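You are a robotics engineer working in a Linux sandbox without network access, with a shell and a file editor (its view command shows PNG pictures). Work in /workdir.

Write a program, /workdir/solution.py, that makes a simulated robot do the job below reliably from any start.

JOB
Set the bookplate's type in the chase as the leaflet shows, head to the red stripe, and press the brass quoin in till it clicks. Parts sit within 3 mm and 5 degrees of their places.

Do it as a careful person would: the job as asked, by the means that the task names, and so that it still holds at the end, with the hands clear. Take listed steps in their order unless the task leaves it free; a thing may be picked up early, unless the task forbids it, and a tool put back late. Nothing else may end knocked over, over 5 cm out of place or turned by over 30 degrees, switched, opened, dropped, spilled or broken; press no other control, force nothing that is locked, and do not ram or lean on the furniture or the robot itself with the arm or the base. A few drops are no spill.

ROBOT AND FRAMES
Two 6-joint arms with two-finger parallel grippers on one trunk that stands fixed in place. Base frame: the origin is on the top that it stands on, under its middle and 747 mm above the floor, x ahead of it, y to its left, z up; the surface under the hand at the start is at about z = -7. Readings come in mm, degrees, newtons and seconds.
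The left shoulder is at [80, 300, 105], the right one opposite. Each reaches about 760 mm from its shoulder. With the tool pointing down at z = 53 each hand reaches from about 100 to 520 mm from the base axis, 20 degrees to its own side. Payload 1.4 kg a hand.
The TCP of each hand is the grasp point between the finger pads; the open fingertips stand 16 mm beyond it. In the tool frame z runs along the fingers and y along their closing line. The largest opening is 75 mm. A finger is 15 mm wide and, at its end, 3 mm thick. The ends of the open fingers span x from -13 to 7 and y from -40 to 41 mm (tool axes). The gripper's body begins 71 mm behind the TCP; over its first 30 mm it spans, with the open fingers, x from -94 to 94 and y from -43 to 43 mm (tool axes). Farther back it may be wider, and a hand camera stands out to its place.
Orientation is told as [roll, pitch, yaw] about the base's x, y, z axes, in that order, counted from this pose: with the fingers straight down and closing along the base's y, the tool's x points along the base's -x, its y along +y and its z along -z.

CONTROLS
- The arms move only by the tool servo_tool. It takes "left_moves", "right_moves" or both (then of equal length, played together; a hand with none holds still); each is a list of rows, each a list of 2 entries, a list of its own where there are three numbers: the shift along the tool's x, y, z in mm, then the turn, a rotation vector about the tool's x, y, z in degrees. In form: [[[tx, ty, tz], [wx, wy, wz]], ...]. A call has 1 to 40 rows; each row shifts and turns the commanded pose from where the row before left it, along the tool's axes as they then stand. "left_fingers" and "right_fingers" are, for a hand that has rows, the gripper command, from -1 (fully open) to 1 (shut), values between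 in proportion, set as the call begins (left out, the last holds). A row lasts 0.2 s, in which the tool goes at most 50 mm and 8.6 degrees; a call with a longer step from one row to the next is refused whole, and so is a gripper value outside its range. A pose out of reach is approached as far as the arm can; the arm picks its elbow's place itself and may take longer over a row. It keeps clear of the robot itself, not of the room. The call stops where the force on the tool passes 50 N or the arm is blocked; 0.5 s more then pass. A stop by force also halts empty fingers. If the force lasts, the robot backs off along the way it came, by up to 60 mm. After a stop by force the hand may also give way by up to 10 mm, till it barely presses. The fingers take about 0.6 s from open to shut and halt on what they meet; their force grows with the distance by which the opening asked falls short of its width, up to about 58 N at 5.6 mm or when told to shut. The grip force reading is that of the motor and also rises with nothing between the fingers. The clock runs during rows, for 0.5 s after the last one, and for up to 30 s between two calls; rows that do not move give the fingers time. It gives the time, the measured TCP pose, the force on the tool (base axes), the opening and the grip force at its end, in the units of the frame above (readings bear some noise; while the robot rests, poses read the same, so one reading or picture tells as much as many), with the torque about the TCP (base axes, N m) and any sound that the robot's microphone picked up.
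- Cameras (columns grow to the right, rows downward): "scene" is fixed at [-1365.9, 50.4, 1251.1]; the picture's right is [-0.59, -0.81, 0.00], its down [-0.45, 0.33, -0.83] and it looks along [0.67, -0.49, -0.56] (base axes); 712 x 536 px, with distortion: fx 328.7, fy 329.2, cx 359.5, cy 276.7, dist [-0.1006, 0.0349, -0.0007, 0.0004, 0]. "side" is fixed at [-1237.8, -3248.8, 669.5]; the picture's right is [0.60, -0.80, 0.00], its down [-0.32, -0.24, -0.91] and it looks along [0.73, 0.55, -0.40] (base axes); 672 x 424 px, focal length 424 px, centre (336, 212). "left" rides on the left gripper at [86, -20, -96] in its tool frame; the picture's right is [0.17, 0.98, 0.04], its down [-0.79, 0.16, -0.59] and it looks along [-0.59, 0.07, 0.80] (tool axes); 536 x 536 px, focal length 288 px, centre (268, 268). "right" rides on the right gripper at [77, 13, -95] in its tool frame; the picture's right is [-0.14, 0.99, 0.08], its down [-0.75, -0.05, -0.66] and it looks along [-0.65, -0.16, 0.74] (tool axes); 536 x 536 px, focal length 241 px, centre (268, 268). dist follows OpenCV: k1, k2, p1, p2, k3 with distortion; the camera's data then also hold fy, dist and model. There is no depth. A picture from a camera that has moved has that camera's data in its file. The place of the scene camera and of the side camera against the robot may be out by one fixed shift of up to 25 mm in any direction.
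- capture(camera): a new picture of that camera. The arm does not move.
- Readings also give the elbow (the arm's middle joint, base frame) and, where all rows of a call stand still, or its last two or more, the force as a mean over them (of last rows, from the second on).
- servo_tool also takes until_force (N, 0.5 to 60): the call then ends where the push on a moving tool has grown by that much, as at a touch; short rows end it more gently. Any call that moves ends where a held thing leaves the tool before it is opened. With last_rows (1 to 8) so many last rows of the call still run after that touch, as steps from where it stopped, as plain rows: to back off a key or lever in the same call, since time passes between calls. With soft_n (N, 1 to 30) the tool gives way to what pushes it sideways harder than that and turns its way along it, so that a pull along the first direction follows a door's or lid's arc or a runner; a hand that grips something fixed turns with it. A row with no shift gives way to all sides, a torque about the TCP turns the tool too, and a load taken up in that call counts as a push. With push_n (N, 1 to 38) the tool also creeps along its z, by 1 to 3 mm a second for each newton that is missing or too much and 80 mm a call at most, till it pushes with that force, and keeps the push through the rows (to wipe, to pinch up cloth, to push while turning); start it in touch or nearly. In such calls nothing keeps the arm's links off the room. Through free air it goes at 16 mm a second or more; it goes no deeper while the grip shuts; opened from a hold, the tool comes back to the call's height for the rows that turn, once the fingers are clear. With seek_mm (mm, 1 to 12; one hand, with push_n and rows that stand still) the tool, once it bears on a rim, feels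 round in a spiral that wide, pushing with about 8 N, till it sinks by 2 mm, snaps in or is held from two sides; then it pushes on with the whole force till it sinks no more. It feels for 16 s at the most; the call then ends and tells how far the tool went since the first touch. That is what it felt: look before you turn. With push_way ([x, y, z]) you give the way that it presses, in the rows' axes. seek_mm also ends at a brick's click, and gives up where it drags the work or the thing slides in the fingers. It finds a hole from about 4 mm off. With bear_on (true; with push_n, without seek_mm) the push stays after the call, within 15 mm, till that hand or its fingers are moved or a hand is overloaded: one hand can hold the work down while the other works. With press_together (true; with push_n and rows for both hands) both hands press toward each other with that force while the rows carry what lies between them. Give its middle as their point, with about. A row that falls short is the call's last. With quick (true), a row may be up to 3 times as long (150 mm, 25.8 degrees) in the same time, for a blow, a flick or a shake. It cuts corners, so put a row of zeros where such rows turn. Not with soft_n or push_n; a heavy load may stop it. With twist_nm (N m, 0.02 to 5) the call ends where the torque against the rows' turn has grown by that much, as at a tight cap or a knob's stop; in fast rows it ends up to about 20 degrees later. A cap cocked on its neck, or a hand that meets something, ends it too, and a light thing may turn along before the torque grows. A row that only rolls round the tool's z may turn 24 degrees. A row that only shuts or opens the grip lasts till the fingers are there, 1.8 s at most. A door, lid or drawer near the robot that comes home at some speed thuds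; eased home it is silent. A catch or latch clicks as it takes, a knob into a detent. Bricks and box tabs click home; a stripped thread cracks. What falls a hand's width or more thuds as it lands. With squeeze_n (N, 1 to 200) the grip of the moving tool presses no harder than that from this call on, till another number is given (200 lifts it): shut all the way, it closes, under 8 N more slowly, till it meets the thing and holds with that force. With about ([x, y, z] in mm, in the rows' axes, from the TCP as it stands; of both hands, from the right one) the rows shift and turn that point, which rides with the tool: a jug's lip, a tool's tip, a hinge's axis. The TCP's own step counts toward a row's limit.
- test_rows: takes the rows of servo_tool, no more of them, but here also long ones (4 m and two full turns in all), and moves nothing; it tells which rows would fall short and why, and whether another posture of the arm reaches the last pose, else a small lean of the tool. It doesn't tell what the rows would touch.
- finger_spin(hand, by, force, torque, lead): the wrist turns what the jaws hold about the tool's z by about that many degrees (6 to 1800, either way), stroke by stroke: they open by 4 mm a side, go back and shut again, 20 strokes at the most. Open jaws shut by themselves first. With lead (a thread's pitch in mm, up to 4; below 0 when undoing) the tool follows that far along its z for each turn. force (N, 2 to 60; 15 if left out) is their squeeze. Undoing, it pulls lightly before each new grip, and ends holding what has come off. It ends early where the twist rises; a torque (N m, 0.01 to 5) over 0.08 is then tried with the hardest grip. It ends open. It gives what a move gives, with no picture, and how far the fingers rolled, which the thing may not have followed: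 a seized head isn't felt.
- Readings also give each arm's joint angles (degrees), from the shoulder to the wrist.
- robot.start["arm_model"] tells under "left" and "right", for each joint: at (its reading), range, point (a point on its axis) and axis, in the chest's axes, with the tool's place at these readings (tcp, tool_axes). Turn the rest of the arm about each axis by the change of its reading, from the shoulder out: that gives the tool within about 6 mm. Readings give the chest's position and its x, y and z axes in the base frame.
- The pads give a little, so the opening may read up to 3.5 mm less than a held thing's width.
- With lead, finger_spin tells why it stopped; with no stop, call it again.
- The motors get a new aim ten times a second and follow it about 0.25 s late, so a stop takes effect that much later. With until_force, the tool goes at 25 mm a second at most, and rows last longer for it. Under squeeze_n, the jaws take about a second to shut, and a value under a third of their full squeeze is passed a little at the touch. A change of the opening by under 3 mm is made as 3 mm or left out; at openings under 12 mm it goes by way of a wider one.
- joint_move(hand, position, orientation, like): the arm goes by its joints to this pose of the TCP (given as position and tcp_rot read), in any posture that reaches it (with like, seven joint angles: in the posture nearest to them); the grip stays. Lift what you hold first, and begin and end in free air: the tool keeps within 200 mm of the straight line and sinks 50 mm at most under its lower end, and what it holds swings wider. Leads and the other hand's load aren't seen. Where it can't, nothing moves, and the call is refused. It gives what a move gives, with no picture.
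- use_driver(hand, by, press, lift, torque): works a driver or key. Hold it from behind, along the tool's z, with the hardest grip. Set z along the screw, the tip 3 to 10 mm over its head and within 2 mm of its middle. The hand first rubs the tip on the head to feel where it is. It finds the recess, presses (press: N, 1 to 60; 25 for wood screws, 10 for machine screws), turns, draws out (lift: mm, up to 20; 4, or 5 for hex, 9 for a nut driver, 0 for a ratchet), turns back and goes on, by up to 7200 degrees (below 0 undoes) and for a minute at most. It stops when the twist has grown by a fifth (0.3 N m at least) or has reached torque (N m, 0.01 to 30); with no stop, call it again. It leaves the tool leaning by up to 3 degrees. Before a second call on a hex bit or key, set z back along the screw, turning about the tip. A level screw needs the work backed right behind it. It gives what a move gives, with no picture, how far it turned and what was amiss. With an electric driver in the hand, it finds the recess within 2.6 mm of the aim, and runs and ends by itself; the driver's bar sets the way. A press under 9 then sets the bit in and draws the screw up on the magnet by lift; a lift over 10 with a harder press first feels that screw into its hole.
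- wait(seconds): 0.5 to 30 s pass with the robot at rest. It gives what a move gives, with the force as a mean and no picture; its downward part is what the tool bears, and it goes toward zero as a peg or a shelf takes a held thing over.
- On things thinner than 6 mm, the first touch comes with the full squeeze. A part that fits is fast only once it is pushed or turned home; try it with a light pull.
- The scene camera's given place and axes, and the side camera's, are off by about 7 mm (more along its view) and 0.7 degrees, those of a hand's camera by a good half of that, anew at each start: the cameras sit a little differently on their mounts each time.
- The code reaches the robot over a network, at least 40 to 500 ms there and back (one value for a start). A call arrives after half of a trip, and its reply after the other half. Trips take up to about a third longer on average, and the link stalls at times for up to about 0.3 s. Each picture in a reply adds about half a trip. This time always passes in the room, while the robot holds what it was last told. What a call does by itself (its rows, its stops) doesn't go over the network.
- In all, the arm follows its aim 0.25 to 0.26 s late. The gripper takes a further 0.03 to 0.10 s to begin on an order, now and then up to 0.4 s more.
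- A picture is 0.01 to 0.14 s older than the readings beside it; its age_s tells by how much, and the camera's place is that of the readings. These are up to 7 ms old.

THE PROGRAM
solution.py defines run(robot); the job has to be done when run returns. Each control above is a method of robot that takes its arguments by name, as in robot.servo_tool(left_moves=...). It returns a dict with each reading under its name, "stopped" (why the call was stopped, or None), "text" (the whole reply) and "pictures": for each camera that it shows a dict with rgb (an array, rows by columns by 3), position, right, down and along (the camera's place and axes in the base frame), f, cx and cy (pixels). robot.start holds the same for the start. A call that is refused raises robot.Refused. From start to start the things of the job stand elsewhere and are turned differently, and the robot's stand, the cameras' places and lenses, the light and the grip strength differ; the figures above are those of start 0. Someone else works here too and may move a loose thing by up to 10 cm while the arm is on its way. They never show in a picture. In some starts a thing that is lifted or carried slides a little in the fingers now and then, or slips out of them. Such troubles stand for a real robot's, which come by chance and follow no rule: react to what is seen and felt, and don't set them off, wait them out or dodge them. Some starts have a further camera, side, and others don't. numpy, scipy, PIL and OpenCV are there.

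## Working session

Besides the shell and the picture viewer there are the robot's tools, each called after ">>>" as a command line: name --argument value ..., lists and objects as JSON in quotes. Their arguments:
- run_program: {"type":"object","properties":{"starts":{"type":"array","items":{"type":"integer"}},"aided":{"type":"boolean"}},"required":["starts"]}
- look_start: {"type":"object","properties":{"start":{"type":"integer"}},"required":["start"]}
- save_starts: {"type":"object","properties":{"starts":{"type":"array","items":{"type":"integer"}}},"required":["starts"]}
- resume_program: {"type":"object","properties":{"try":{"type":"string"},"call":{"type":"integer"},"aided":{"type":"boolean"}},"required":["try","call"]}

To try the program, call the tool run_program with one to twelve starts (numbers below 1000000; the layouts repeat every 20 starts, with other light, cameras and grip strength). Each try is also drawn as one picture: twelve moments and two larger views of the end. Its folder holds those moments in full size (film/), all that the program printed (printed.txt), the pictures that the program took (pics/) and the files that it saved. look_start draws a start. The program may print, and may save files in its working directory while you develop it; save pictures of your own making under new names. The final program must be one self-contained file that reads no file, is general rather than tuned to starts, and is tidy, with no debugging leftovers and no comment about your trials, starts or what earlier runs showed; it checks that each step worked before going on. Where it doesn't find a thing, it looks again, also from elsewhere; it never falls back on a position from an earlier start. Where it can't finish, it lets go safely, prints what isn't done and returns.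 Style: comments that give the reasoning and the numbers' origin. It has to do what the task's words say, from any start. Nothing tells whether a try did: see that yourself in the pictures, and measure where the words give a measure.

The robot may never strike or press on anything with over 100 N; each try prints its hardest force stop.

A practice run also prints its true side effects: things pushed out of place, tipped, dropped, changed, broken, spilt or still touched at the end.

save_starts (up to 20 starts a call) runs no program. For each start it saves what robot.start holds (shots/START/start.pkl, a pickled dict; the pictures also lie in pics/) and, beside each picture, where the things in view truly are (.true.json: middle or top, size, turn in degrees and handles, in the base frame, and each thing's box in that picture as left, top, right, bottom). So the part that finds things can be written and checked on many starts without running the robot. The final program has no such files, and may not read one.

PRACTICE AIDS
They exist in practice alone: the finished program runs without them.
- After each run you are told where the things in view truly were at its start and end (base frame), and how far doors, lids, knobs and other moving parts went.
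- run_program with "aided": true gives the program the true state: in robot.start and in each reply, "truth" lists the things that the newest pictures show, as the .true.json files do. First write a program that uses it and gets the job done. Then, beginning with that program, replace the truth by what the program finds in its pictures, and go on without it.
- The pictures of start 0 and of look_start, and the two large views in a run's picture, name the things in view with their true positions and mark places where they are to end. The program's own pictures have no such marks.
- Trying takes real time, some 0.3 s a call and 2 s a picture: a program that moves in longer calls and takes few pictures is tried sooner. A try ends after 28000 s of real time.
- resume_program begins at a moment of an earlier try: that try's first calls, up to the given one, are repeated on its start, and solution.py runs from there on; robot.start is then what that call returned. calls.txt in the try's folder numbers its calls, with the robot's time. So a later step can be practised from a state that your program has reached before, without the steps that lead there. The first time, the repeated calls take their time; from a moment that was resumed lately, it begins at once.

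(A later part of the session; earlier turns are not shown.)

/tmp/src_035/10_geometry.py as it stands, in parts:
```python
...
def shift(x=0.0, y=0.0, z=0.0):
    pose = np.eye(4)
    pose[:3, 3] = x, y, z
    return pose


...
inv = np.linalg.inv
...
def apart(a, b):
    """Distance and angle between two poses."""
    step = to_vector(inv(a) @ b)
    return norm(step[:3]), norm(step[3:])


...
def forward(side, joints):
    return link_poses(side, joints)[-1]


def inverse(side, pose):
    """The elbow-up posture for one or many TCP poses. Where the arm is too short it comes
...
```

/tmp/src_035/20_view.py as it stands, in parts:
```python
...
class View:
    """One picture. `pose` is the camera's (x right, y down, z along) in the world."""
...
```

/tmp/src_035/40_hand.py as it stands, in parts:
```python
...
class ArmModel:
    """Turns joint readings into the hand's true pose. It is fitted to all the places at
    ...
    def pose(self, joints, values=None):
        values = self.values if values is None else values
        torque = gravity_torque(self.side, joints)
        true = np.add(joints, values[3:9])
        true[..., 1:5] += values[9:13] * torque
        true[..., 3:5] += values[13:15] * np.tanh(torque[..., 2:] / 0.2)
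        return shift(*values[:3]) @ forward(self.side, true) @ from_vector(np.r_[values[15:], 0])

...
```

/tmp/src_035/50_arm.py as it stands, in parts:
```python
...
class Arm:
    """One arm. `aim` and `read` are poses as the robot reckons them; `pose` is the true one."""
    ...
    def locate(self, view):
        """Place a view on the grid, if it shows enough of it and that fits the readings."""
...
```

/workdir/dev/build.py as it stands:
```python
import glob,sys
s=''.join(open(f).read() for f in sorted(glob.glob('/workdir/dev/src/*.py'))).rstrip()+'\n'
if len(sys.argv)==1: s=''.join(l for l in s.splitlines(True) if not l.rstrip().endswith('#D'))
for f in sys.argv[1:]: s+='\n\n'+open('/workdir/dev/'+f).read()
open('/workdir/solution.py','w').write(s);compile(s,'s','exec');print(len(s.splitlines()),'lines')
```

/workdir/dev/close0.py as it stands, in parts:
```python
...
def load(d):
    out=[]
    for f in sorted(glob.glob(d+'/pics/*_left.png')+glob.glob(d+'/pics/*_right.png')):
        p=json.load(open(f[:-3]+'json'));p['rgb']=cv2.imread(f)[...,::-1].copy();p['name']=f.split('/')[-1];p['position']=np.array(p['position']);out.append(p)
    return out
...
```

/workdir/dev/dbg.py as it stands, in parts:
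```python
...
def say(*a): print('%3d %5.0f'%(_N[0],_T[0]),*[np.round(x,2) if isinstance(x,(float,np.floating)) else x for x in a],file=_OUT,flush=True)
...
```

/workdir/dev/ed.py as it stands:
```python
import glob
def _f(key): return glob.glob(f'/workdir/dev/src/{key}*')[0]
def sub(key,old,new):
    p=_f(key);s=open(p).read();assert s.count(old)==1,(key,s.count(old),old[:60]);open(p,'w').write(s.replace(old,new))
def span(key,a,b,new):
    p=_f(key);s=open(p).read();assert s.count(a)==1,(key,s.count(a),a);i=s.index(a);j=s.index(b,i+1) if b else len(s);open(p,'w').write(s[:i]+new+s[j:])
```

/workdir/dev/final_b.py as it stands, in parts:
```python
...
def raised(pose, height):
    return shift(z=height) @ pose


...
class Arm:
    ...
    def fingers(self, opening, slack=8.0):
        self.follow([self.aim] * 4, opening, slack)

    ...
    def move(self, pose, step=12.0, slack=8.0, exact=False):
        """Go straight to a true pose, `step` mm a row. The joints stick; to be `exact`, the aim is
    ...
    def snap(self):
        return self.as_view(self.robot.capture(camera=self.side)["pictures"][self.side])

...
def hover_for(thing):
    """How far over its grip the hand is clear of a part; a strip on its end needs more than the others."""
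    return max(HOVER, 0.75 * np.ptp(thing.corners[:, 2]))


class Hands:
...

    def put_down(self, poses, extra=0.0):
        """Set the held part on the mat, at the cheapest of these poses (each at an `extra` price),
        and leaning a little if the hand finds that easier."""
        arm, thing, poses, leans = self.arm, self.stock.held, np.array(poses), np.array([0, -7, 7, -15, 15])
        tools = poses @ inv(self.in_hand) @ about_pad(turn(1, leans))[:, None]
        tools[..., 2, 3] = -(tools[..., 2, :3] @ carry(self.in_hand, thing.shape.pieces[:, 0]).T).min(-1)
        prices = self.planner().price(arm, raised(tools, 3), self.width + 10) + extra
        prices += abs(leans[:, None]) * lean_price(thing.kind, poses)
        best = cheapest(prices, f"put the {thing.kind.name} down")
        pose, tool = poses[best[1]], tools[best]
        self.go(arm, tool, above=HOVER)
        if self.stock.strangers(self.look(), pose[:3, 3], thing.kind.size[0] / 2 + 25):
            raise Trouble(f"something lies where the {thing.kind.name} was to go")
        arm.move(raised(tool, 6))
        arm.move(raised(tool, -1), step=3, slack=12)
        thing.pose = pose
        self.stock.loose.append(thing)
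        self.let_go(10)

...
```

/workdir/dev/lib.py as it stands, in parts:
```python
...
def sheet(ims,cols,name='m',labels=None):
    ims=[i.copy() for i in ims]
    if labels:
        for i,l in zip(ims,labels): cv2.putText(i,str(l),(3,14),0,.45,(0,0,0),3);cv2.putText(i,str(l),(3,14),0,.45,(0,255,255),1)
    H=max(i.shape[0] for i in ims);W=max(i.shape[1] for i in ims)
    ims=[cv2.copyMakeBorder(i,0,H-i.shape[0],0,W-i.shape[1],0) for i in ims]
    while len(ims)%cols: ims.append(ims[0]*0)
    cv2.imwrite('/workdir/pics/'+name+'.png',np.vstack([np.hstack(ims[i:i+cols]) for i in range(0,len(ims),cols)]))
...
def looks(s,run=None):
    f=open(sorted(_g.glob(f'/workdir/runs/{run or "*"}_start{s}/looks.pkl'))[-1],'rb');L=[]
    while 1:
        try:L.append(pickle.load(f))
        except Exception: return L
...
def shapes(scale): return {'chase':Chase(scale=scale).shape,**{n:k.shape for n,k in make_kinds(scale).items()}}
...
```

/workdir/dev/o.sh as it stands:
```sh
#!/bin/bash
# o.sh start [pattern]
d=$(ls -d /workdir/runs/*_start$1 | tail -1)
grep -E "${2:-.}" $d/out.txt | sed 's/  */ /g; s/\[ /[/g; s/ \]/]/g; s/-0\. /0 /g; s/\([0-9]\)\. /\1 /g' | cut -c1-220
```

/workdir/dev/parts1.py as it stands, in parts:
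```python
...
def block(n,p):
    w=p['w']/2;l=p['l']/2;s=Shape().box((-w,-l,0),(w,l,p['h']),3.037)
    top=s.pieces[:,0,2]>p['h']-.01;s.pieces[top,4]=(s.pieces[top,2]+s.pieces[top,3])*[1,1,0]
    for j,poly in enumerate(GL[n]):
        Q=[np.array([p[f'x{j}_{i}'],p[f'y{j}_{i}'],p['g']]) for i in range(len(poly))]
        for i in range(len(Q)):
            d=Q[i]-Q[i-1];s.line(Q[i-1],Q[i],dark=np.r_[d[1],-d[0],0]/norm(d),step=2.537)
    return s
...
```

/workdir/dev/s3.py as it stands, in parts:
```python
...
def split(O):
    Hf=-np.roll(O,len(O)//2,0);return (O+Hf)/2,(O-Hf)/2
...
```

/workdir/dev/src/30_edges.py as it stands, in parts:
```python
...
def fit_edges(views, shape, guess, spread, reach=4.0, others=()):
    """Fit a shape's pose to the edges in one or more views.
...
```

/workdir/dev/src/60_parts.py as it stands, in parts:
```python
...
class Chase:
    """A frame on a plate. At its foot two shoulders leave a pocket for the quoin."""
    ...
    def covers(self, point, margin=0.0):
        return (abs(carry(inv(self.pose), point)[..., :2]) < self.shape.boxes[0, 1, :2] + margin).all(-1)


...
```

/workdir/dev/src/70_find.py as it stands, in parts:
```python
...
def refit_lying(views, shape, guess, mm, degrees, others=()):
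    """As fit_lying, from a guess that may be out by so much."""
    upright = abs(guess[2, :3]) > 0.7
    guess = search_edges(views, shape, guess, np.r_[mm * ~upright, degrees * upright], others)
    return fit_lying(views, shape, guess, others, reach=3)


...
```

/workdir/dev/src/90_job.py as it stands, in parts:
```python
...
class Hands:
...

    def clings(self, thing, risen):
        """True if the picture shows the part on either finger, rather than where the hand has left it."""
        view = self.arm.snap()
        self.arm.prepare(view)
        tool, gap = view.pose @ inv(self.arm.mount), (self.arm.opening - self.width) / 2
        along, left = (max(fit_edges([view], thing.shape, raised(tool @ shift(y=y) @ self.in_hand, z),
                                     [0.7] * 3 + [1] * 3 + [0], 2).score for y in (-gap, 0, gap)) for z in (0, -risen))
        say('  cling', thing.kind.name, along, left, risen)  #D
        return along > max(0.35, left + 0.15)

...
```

```bash
cd /workdir && for s in 4002 4003 4008 4009 4010 4011 4012 4013 4014 4018 4019 4021; do echo "== $s $(bash dev/o.sh $s 'cling' | awk '$5>$6-0.1 {printf "%s %s %s/%s %s; ",$1,$4,$5,$6,$7}')"; done; cat dev/sheet2.py; sed -n 1,200p dev/src/50_arm.py
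```

```text
== 4002 125 star 0.68/0.46 5.56; 128 star 0.68/0.66 5.1; 181 reglet 0.75/0.68 7.09; 453 quoin 0.32/0.39 8.2; 
== 4003 53 star 0.56/0.26 8.05; 56 star 0.56/0.27 8.47; 59 star 0.56/0.26 8.14; 123 E 0.29/0.25 8.31; 216 reglet 0.87/0.88 7.52; 251 S 0.52/0.19 7.72; 254 S 0.54/0.19 7.42; 257 S 0.47/0.2 8.11; 359 B 0.54/0.31 8.43; 362 B 0.48/0.26 8.08; 365 B 0.47/0.29 7.67; 431 L 0.61/0.42 7.5; 434 L 0.59/0.47 7.2; 506 quoin 0.34/0.34 8.31; 540 quoin 0.65/0.7 8.16; 
== 4008 125 E 0.29/0.28 7.18; 170 star 0.25/0.22 7.49; 210 reglet 0.75/0.79 8.5; 365 R 0.46/0.25 7.82; 368 R 0.48/0.23 7.52; 371 R 0.48/0.25 8.22; 435 I 0.28/0.33 8.09; 452 L 0.71/0.76 9.09; 532 quoin 0.41/0.43 8.58; 565 quoin 0.51/0.53 7.51; 
== 4009 121 star 0.29/0.38 7.91; 396 quoin 0.43/0.43 8.64; 429 quoin 0.65/0.54 8.29; 
== 4010 201 reglet 0.78/0.82 6.89; 260 S 0.53/0.56 7.69; 282 I 0.48/0.55 7.57; 444 bar 0.78/0.84 8.41; 509 quoin 0.63/0.59 8.07; 
== 4011 130 E 0.65/0.6 6.71; 284 I 0.51/0.47 7.74; 323 R 0.6/0.28 7.13; 326 R 0.56/0.35 7.22; 329 R 0.57/0.35 7.32; 482 bar 0.88/0.94 8.01; 511 quoin 0.25/0.25 8.54; 549 quoin 0.74/0.66 8.42; 
== 4012 64 star 0.24/0.29 7.83; 128 star 0.32/0.4 9.28; 235 S 0.6/0.26 7.81; 238 S 0.57/0.26 7.42; 241 S 0.58/0.26 7.12; 351 I 0.34/0.32 8.8; 372 L 0.24/0.33 9.08; 490 quoin 0.55/0.6 7.24; 
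== 4013 372 L 0.71/0.33 7.52; 375 L 0.7/0.34 8.36; 378 L 0.72/0.35 7.94; 
== 4014 183 star 0.32/0.34 7.57; 203 reglet 0.78/0.85 7.33; 239 reglet 0.75/0.78 8.32; 282 S 0.28/0.27 6.31; 304 I 0.49/0.56 6.98; 517 quoin 0.43/0.38 8.94; 549 quoin 0.66/0.7 7.1; 
== 4018 377 L 0.63/0.43 6.77; 380 L 0.65/0.43 7.37; 383 L 0.36/0.42 6.37; 453 quoin 0.4/0.3 9.21; 492 quoin 0.59/0.62 7.65; 
== 4019 291 R 0.53/0.58 6.67; 437 quoin 0.42/0.41 8.48; 471 quoin 0.59/0.67 6.97; 
== 4021 74 star 0.25/0.25 7.66; 144 E 0.29/0.19 8.19; 217 reglet 0.86/0.8 7.79; 318 I 0.57/0.5 7.69; 341 R 0.42/0.3 8.1; 385 I 0.53/0.28 7.71; 388 I 0.52/0.29 7.91; 391 I 0.54/0.25 7.61; 497 quoin 0.75/0.84 6.9; 513 quoin 0.36/0.36 7.81; 562 quoin 0.64/0.47 8.1; 565 quoin 0.61/0.49 8.0; 
import sys,glob,cv2,numpy as np,json
d=sys.argv[1];a,b,size,cols=map(int,sys.argv[2:6])
P=sorted(glob.glob(f'/workdir/runs/{d}/pics/*.png'),key=lambda p:int(p.split('/')[-1].split('_')[0]))
P=[p for p in P if a<=int(p.split('/')[-1].split('_')[0])<=b]
T=[]
for p in P:
    t=cv2.resize(cv2.imread(p)[::-1,::-1],(size,size),interpolation=cv2.INTER_AREA)
    cv2.putText(t,p.split('/')[-1][:5],(3,14),0,0.5,(0,0,255),2);T.append(t)
while len(T)%cols:T.append(0*T[0])
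cv2.imwrite('/workdir/dev/pics/last.png',np.vstack([np.hstack(T[i:i+cols]) for i in range(0,len(T),cols)]));print(len(P))
# ======================================================================================
# Moving an arm and looking through its camera
# ======================================================================================

GRID_SUPPORT = 150  # pixels of line, each way, that make a view's place certain
SWING_PLAY = 0.165  # degrees by which the arm trails its first motor, either way; no weight takes up that play
PARKED = np.array([20.0, -25, 112, 85, 0, 0])  # the left arm drawn in and aside, its hand high over its own foot


class Arm:
    """One arm. `aim` and `read` are poses as the robot reckons them; `pose` is the true one."""

    def __init__(self, robot, side):
        self.robot, self.side = robot, side
        self.model = ArmModel(side)
        self.fix = np.eye(4)  # what the last picture showed beyond the model
        self.heard, self.swing = "", 0.0
        self.take(robot.start)
        self.aim = self.read
        self.first_view = self.as_view(robot.start["pictures"][side])
        self.mount = inv(self.read) @ self.first_view.told_pose
        self.tint, self.grid = np.zeros(2), np.eye(4)

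    def take(self, reply):
        roll, pitch, yaw = reply[self.side + "_tcp_rot"]
        self.read = flat(*reply[self.side + "_position"], yaw) @ turn(1, pitch) @ turn(0, roll) @ TOOL_DOWN
        self.joints = inverse(self.side, self.read)  # finer than the joint readings' tenth of a degree
        self.joints[0] = self.trail(self.joints[0])
        self.opening = reply[self.side + "_opening"]

    def mirrored(self, postures):
        """Postures given for the left arm, as this arm takes them."""
        return postures * SIDE[self.side] ** np.array([1, 0, 0, 0, 1, 1])

    def trail(self, motor):
        self.swing = np.clip(self.swing, motor - SWING_PLAY, motor + SWING_PLAY)
        return self.swing

    @property
    def pose(self):
        return self.model.pose(self.joints) @ self.fix

    lag = property(lambda self: self.aim[:3, 3] - self.read[:3, 3])  #D
    def follow(self, aims, opening=None, slack=8.0, **options):
        """Run through the aims, a row each. The hand may end `slack` mm from the last one."""
        if opening is not None:
            options[self.side + "_fingers"] = float(np.clip(1 - 2 * opening / FULL_OPENING, -1, 1))
        for first in range(0, len(aims), 40):
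            steps = [to_vector(inv(a) @ b) for a, b in itertools.pairwise([self.aim, *aims[first:first + 40]])]
            options[self.side + "_moves"] = np.reshape(steps, (-1, 2, 3)).tolist()
            try:
                reply = self.robot.servo_tool(**options)
            except self.robot.Refused as refusal:
                raise Trouble(f"a move was refused: {refusal}")
            for aim in aims[first:first + 40][:-2]:
                self.trail(inverse(self.side, aim)[0])
            self.take(reply)
            self.heard += reply["text"].lower()
            self.aim = aims[first:first + 40][-1]
            mm, degrees = apart(self.aim, self.read)
            if reply["stopped"] or mm > slack or degrees > slack / 3:
                say('short', mm, degrees, inverse(self.side, self.aim), self.joints, [l for l in reply['text'].splitlines() if not l.startswith(('left', 'right', 'chest', 'time'))])  #D
                self.aim = self.read  # after a move that fell short the robot goes on from where it is
                raise Trouble(f"the {self.side} arm {reply['stopped'] or 'fell short of its aim'}")

    def fingers(self, opening, slack=8.0):
        self.follow([self.aim] * 4, opening, slack)

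    def travel(self, postures, opening=None):
        """Go through postures, straight in the joints."""
        fine = np.concatenate([np.linspace(a, b, 2 + int(norm(b - a)))
                               for a, b in itertools.pairwise([inverse(self.side, self.aim), *postures])])
        aims = [self.aim]
        for pose in forward(self.side, fine):
            if max(np.divide(apart(aims[-1], pose), (26, 6))) > 1:  # with a fine step more, within a row's limit
                aims.append(pose)
        self.fix = np.eye(4)
        self.follow(aims[1:] + [pose, pose], opening)
        # The robot never tells its own aim. In free air the hand scatters round it, so this closes in on it.
        self.aim = self.aim @ from_vector(0.3 * to_vector(inv(self.aim) @ self.read))

    def reading_for(self, pose):
        joints = self.model.posture(pose @ inv(self.fix))
        if joint_room(joints) < 0:
            raise Trouble(f"a pose is out of the {self.side} arm's reach")
        joints[0] += np.clip(5 * (joints[0] - self.swing), -SWING_PLAY, SWING_PLAY)
        return forward(self.side, joints)

    def move(self, pose, step=12.0, slack=8.0, exact=False):
        """Go straight to a true pose, `step` mm a row. The joints stick; to be `exact`, the aim is
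        then moved on by most of what is missing, till the hand is within 0.7 mm."""
        goal = self.reading_for(pose)
        self.follow(between(self.aim, goal, step, step / 2.5) + [goal], slack=slack)
        for _ in range(4 if exact else 0):
            missing = goal[:3, 3] - self.read[:3, 3]
            if norm(missing) < 0.9:
                break
            self.follow([shift(*0.4 * missing) @ self.aim], slack=slack)

    def lift(self, height):
        """Straight up as far as the joints allow, whatever state the arm is in."""
        joints = np.clip(inverse(self.side, shift(z=height) @ self.read), *JOINT_RANGE.T)
        self.follow(between(self.aim, forward(self.side, joints), 6, 3), slack=40)
        self.aim = self.read

    def as_view(self, picture):
        view = View(picture)
        view.joints, view.opening = self.joints, self.opening
        return view

    def snap(self):
        return self.as_view(self.robot.capture(camera=self.side)["pictures"][self.side])

    def prepare(self, view):
        view.pose, view.tint = self.model.pose(view.joints) @ self.mount, self.tint
        view.open_sight = sight_past_hand(view, self.mount, view.opening)

    def locate(self, view):
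        """Place a view on the grid, if it shows enough of it and that fits the readings."""
        self.prepare(view)
        expected = inv(self.grid) @ view.pose
        pose, support = refine_on_grid(view, expected, trust=(3, 0.7))
        if support < 4 * GRID_SUPPORT and (start := search_grid(view, expected)) is not None:
            pose, support = max((pose, support), refine_on_grid(view, start, trust=(10, 2)), key=lambda r: r[1])
        mm, degrees = apart(pose, expected)
        if support > GRID_SUPPORT and mm < 22 and degrees < 4:
            view.pose, view.on_grid = self.grid @ pose, True

    def look(self):
        """A new picture, which also tells where the hand truly is."""
        view = self.snap()
        self.locate(view)
        if view.on_grid:
            hand = view.pose @ inv(self.mount)
            if norm(np.array(self.model.joints) - self.joints).min() > 6:
                self.model.learn([self.joints], [hand])
            self.fix = inv(self.model.pose(self.joints)) @ hand
        view.pose = self.pose @ self.mount
        return view


def sharpness(view, points):
    """A weight for how well a view resolves level points: about 1 from 300 mm straight above."""
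    return (view.eye[2] * 300**2 / norm(points - view.eye) ** 3) ** 2


def from_above(views, points, values):
    """Mean of the views' `values` at the points, weighted by how well each view shows them."""
    total = weights = 0.0
    for view in views:
        weight = view.shows(points) * sharpness(view, points)
        total, weights = total + weight * sample(values(view), view.project(points)), weights + weight
    return total / (weights + 1e-4)


def warmth(view):
    """How much more orange than the mat each pixel is, 0 to 1: wood and brass stand out."""
    return np.clip((hue(view.rgb) - np.float32(view.tint)).sum(2), 0, 1)


def calibrate(arms, surveys):
    """From each arm's survey views: its camera's seat and tint, the grid's pose, the arm's model."""
    grids, groups = [], []
    for arm, views in zip(arms, surveys):
        arm.model, arm.mount = ArmModel(arm.side), find_mount(views, arm.mount)
        arm.tint = np.median(np.concatenate([view.piece_hues[view.pieces[:, 0, 1] < view.centre[1]] for view in views
                                             if view.pose[1, 2] * SIDE[arm.side] < 0.3]), axis=0)
        for view in views:
            arm.prepare(view)
        grid, agreeing = count_cells(arm.model, views, arm.mount)
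        grids.append(grid)
        groups.append(agreeing)
    # The arms can disagree by half a cell, so what both see between them decides on the cell.
    x, y = np.mgrid[50:550:4, -300:300:4]
    spots = carry(inv(grids[0]), np.dstack([x, y, 0 * x + 12]))
    first = from_above(groups[0], spots, warmth)
    nearest = np.round((carry(inv(grids[0]), [300, 0, 0]) - carry(inv(grids[1]), [300, 0, 0]))[:2] / GRID_PITCH)

    def likeness(offset):
        pair = first, from_above(groups[1], spots - np.r_[offset, 0], warmth)
        return np.multiply(*(image - cv2.GaussianBlur(image, (0, 0), 6) for image in pair)).sum()

    offset = max(((nearest + cells) * GRID_PITCH for cells in itertools.product((-1, 0, 1), repeat=2)), key=likeness)
    grid = shift(z=GRID_HEIGHT) @ grids[0] @ from_vector(to_vector(inv(grids[0]) @ grids[1] @ shift(*-offset)) / 2)
    for arm, views, agreeing, own in zip(arms, surveys, groups, (grid, grid @ shift(*offset))):
        arm.grid = grid
        arm.model.learn([view.joints for view in agreeing],
                        [own @ view.pose @ inv(arm.mount) for view in agreeing], rounds=40)
        for view in views:
            arm.locate(view)
```

```bash
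cd /workdir/dev && cat > c0.py <<'E'
from lib import *
import glob
def pics(d):
    C=[int(l.split()[0].rstrip(':.')) for l in open(d+'/calls.txt') if 'capture' in l]
    P=sorted((p for p in glob.glob(d+'/pics/*.png') if not p.split('/')[-1].startswith('000')),key=lambda p:int(p.split('/')[-1].split('_')[0]))
    return dict(zip(C,P))
if __name__=='__main__':
  IM=[];N=[]
  for a in sys.argv[1:]:
    r,c=a.split(':');P=pics('/workdir/runs/'+r);K=sorted(P);i=min(range(len(K)),key=lambda i:abs(K[i]-int(c)))
    for k in K[i-1:i+1]: IM.append(cv2.resize(cv2.imread(P[k])[::-1,::-1][110:390,130:410],(360,360),interpolation=2));N.append(f'{r} {k}')
  sheet(IM,4,labels=N)
E
python3 c0.py 035_start4003:53 035_start4003:251 035_start4011:323 035_start4013:372 035_start4021:385 035_start4021:562; head -3 ../runs/035_start4003/calls.txt
```

```text
1 2.7 s servo_tool
2 5.4 s servo_tool
3 8.8 s servo_tool
```

View /workdir/pics/m.png

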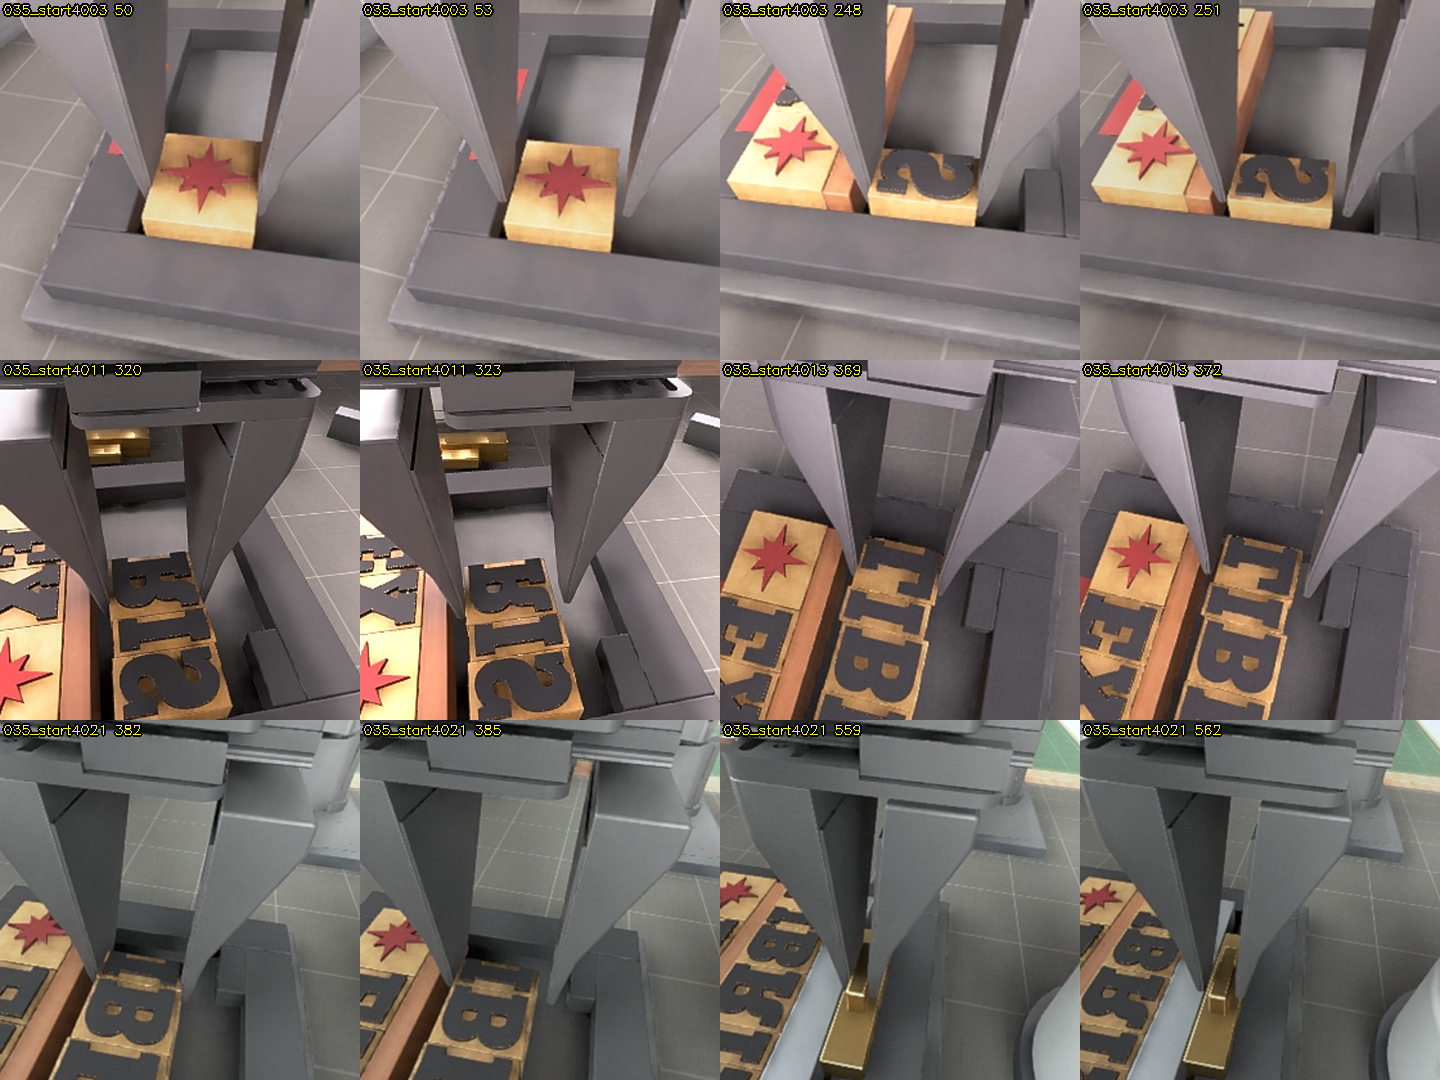

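```bash
cd /workdir/dev && cat ../runs/033_start3001/out.txt ../runs/034_start142/out.txt | head -20; cat probe1.py; ls ../runs/033_start3001/pics ../runs/034_start142/pics; cat ../runs/035_start4003/pics/020_*.json | head -c 600
cat > c1.py <<'E'
from c0 import *
import re
out=[]
for d in sorted(glob.glob('/workdir/runs/035_*')):
    s=d.split('start')[-1];P=pics(d);L=looks(s,'035');seen=set()
    for l in open(d+'/out.txt'):
        if ' cling ' not in l: continue
        n=int(l.split()[0]);e=[x for x in L if x['n']<n][-1];nx=[x for x in L if x['n']>n][0]
        if e['n'] in seen: continue
        seen.add(e['n']);name,held=e['held'];pic=json.load(open(P[n][:-3]+'json'));pic['rgb']=cv2.imread(P[n])[...,::-1]
        p0=json.load(open(P[e['n']][:-3]+'json'));p0['rgb']=pic['rgb']
        a=Arm.__new__(Arm);a.side=e['side'];a.model=ArmModel(a.side);a.model.values=e['values'];a.mount=e['mount'];a.grid=e['grid'];a.tint=e['tint']
        v=View(pic);told=inv(forward(a.side,e['joints']))@View(p0).told_pose;v.joints=inverse(a.side,v.told_pose@inv(told))
        inch=Chase(e['items'][0][1],e['scale']).covers(held[:3,3]);spare=(3.5 if name=='bar' else 5.5) if inch else 10;v.opening=e['opening']+.8+spare;a.locate(v)
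        inh=inv(e['pose']@inv(e['mount']))@held;world=min((p for m,p in nx['items'] if m==name),key=lambda p:apart(p,held)[0]);sh=shapes(e['scale'])[name];tool=v.pose@inv(a.mount)
        along=max(fit_edges([v],sh,tool@shift(y=y)@inh,[.7]*3+[1]*3+[0],2).score for y in(-spare/2,0,spare/2))
        left=[refit_lying([v],sh,world,mm,3).score for mm in(1,2,3)]
        out.append((s,n,name,inch,along,*left))
        if along>left[0]: print(s,n,name,inch,v.on_grid,np.round([along,*left],2))
print(len(out))
E
time python3 c1.py
```

```text
def run(robot):
    side=min(SIDE,key=lambda s:robot.start[s+'_position'][2])
    robot.start.setdefault('pictures',{})
    robot.start['pictures'][side]=robot.capture(camera=side)['pictures'][side]
    arm=Arm(robot,side)
    def dz(z,step):
        g=raised(arm.aim,z);arm.follow(between(arm.aim,g,step,3)+[g],slack=30);print(z,(arm.aim-arm.read)[:3,3].round(1),arm.opening);arm.snap()
    dz(-46,6);dz(46,4)
    dz(-50,6);dz(50,4)
    dz(-54,6);dz(54,4)
../runs/033_start3001/pics:
111_left.json
111_left.png
114_left.json
114_left.png
116_left.json
116_left.png
118_left.json
118_left.png
121_left.json
121_left.png
123_left.json
123_left.png
125_left.json
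125_left.png

../runs/034_start142/pics:
142_right.json
142_right.png
144_right.json
144_right.png
147_right.json
147_right.png
149_right.json
149_right.png
151_right.json
151_right.png
153_right.json
153_right.png
156_right.json
156_right.png
4002 125 star True True [0.68 0.63 0.63 0.63]
4002 181 reglet True True [0.75 0.66 0.66 0.66]
4002 453 quoin False True [0.32 0.28 0.27 0.36]
4003 431 L True True [0.61 0.6  0.6  0.6 ]
4003 506 quoin False True [0.34 0.24 0.3  0.31]
4003 540 quoin True True [0.65 0.64 0.64 0.64]
4008 532 quoin False True [0.42 0.36 0.36 0.36]
4009 396 quoin False True [0.43 0.38 0.35 0.35]
4009 429 quoin True True [0.66 0.49 0.49 0.49]
4010 282 I True True [0.48 0.41 0.55 0.55]
4010 509 quoin True True [0.64 0.54 0.54 0.54]
4011 130 E True True [0.64 0.63 0.63 0.63]
4011 284 I True True [0.51 0.48 0.48 0.48]
4011 323 R True True [0.6  0.57 0.57 0.57]
4011 549 quoin True True [0.73 0.56 0.56 0.56]
4012 152 reglet False True [0.67 0.35 0.35 0.8 ]
4013 471 quoin False True [0.38 0.36 0.61 0.6 ]
4014 517 quoin False True [0.43 0.34 0.33 0.33]
4014 549 quoin True True [0.68 0.65 0.65 0.65]
4018 453 quoin False True [0.4  0.33 0.5  0.5 ]
4018 492 quoin True True [0.57 0.51 0.51 0.51]
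4019 291 R True True [0.53 0.52 0.52 0.52]
4019 437 quoin False True [0.41 0.4  0.74 0.76]
4019 471 quoin True True [0.59 0.57 0.58 0.58]
4021 217 reglet True True [0.86 0.83 0.83 0.83]
4021 318 I True True [0.56 0.48 0.48 0.48]
4021 513 quoin False True [0.35 0.29 0.35 0.32]
4021 562 quoin True True [0.65 0.62 0.62 0.62]
222cat: '../runs/035_start4003/pics/020_*.json': No such file or directory

real	0m47.388s
user	0m47.174s
sys	0m2.940s
```

```bash
cd /workdir/dev && python3 - <<'E'
from ed import *
span('90','    def clings(','    def put_down','''    def clings(self, block):
        """True if a picture shows the block on either finger, rather than where it was stood."""
        view = self.arm.snap()
        self.arm.locate(view)
        tool, gap = view.pose @ inv(self.arm.mount), (self.arm.opening - self.width) / 2
        along = max(fit_edges([view], block.shape, tool @ shift(y=y) @ self.in_hand, [0.7] * 3 + [1] * 3 + [0], 2).score
                    for y in (-gap, 0, gap))
        say('  cling', block.kind.name, along, refit_lying([view], block.shape, block.pose, 3, 3).score)  #D
        return along > max(0.35, refit_lying([view], block.shape, block.pose, 3, 3).score + 0.15)

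    def let_go(self, spare):
        """Open the fingers by so much beyond the part, and lift the hand off it. A block is so light that it can cling
        to a finger. That is looked for while it is still between the chase's walls; it is then stripped off."""
        arm, thing, self.stock.held = self.arm, self.stock.held, None
        arm.fingers(self.width + spare, slack=14)
        down = arm.pose
        for deeper in (4, 6, 8) if thing.kind.ink else ():
            arm.move(raised(down, 10), step=4)
            if not self.clings(thing):
                break
            print(f"The {thing.kind.name} seems to cling to a finger and is stripped off.")
            arm.move(raised(down, -deeper), step=4, slack=14)
        arm.move(raised(down, hover_for(thing) - 4), step=8)

''')
E
grep -n "def let_go" -A9 final_b.py; cd .. && python3 dev/build.py dbg.py && python3 dev/lint.py
```

```text
2112:    def let_go(self, spare):
2113-        """Open the fingers by so much beyond the part, and lift the hand off it."""
2114-        hover, self.stock.held = hover_for(self.stock.held), None
2115-        self.arm.fingers(self.width + spare, slack=14)
2116-        self.arm.move(raised(self.arm.pose, 16), step=4)
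2117-        self.arm.move(raised(self.arm.pose, hover - 20))
2118-
2119-    def put_down(self, poses, extra=0.0):
2120-        """Set the held part on the mat, at the cheapest of these poses (each at an `extra` price),
2121-        and leaning a little if the hand finds that easier."""
2513 lines
unused slope in search_grid
unused middle in fit_edges
unused normal in fit_edges
unused others in search_edges
unused own in calibrate
unused middle in half_turns
unused point in lambda
unused middle in head_lead
unused normal in head_lead
unused match in best_way
unused views in find_level
unused floor in find_level
unused others in find_level
unused allowed in find_level
unused count in find_level
unused others in find_leaning
unused y in __init__
unused line in __init__
unused but in screens
unused views in read
unused but in __init__
unused lean in grip_prices
unused most in next_step
unused level in route
unused arch in genexpr
unused robot in __init__
unused spot in look_round
unused planner in look_round
unused first in see_forme
unused planner in push_home
unused k in overlay
unused global time
unused global _PICS
unused global overlay
unused global _LAST
unused def overlay
args? eye 57
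args? norm 85
args? eye 1570
unused attr spot
args? eye 730
args? eye 791
args? eye 1048
args? eye 1864
args? guide 2296
args? guide 2315
args? guide 2316
args? shape 47
args? eye 412
args? eye 736
args? eye 1178
args? eye 2016
args? guide 2287
args? guide 2340
args? line 2507
unused attr truth
args? eye 1388
args? eye 513
args? eye 993
```

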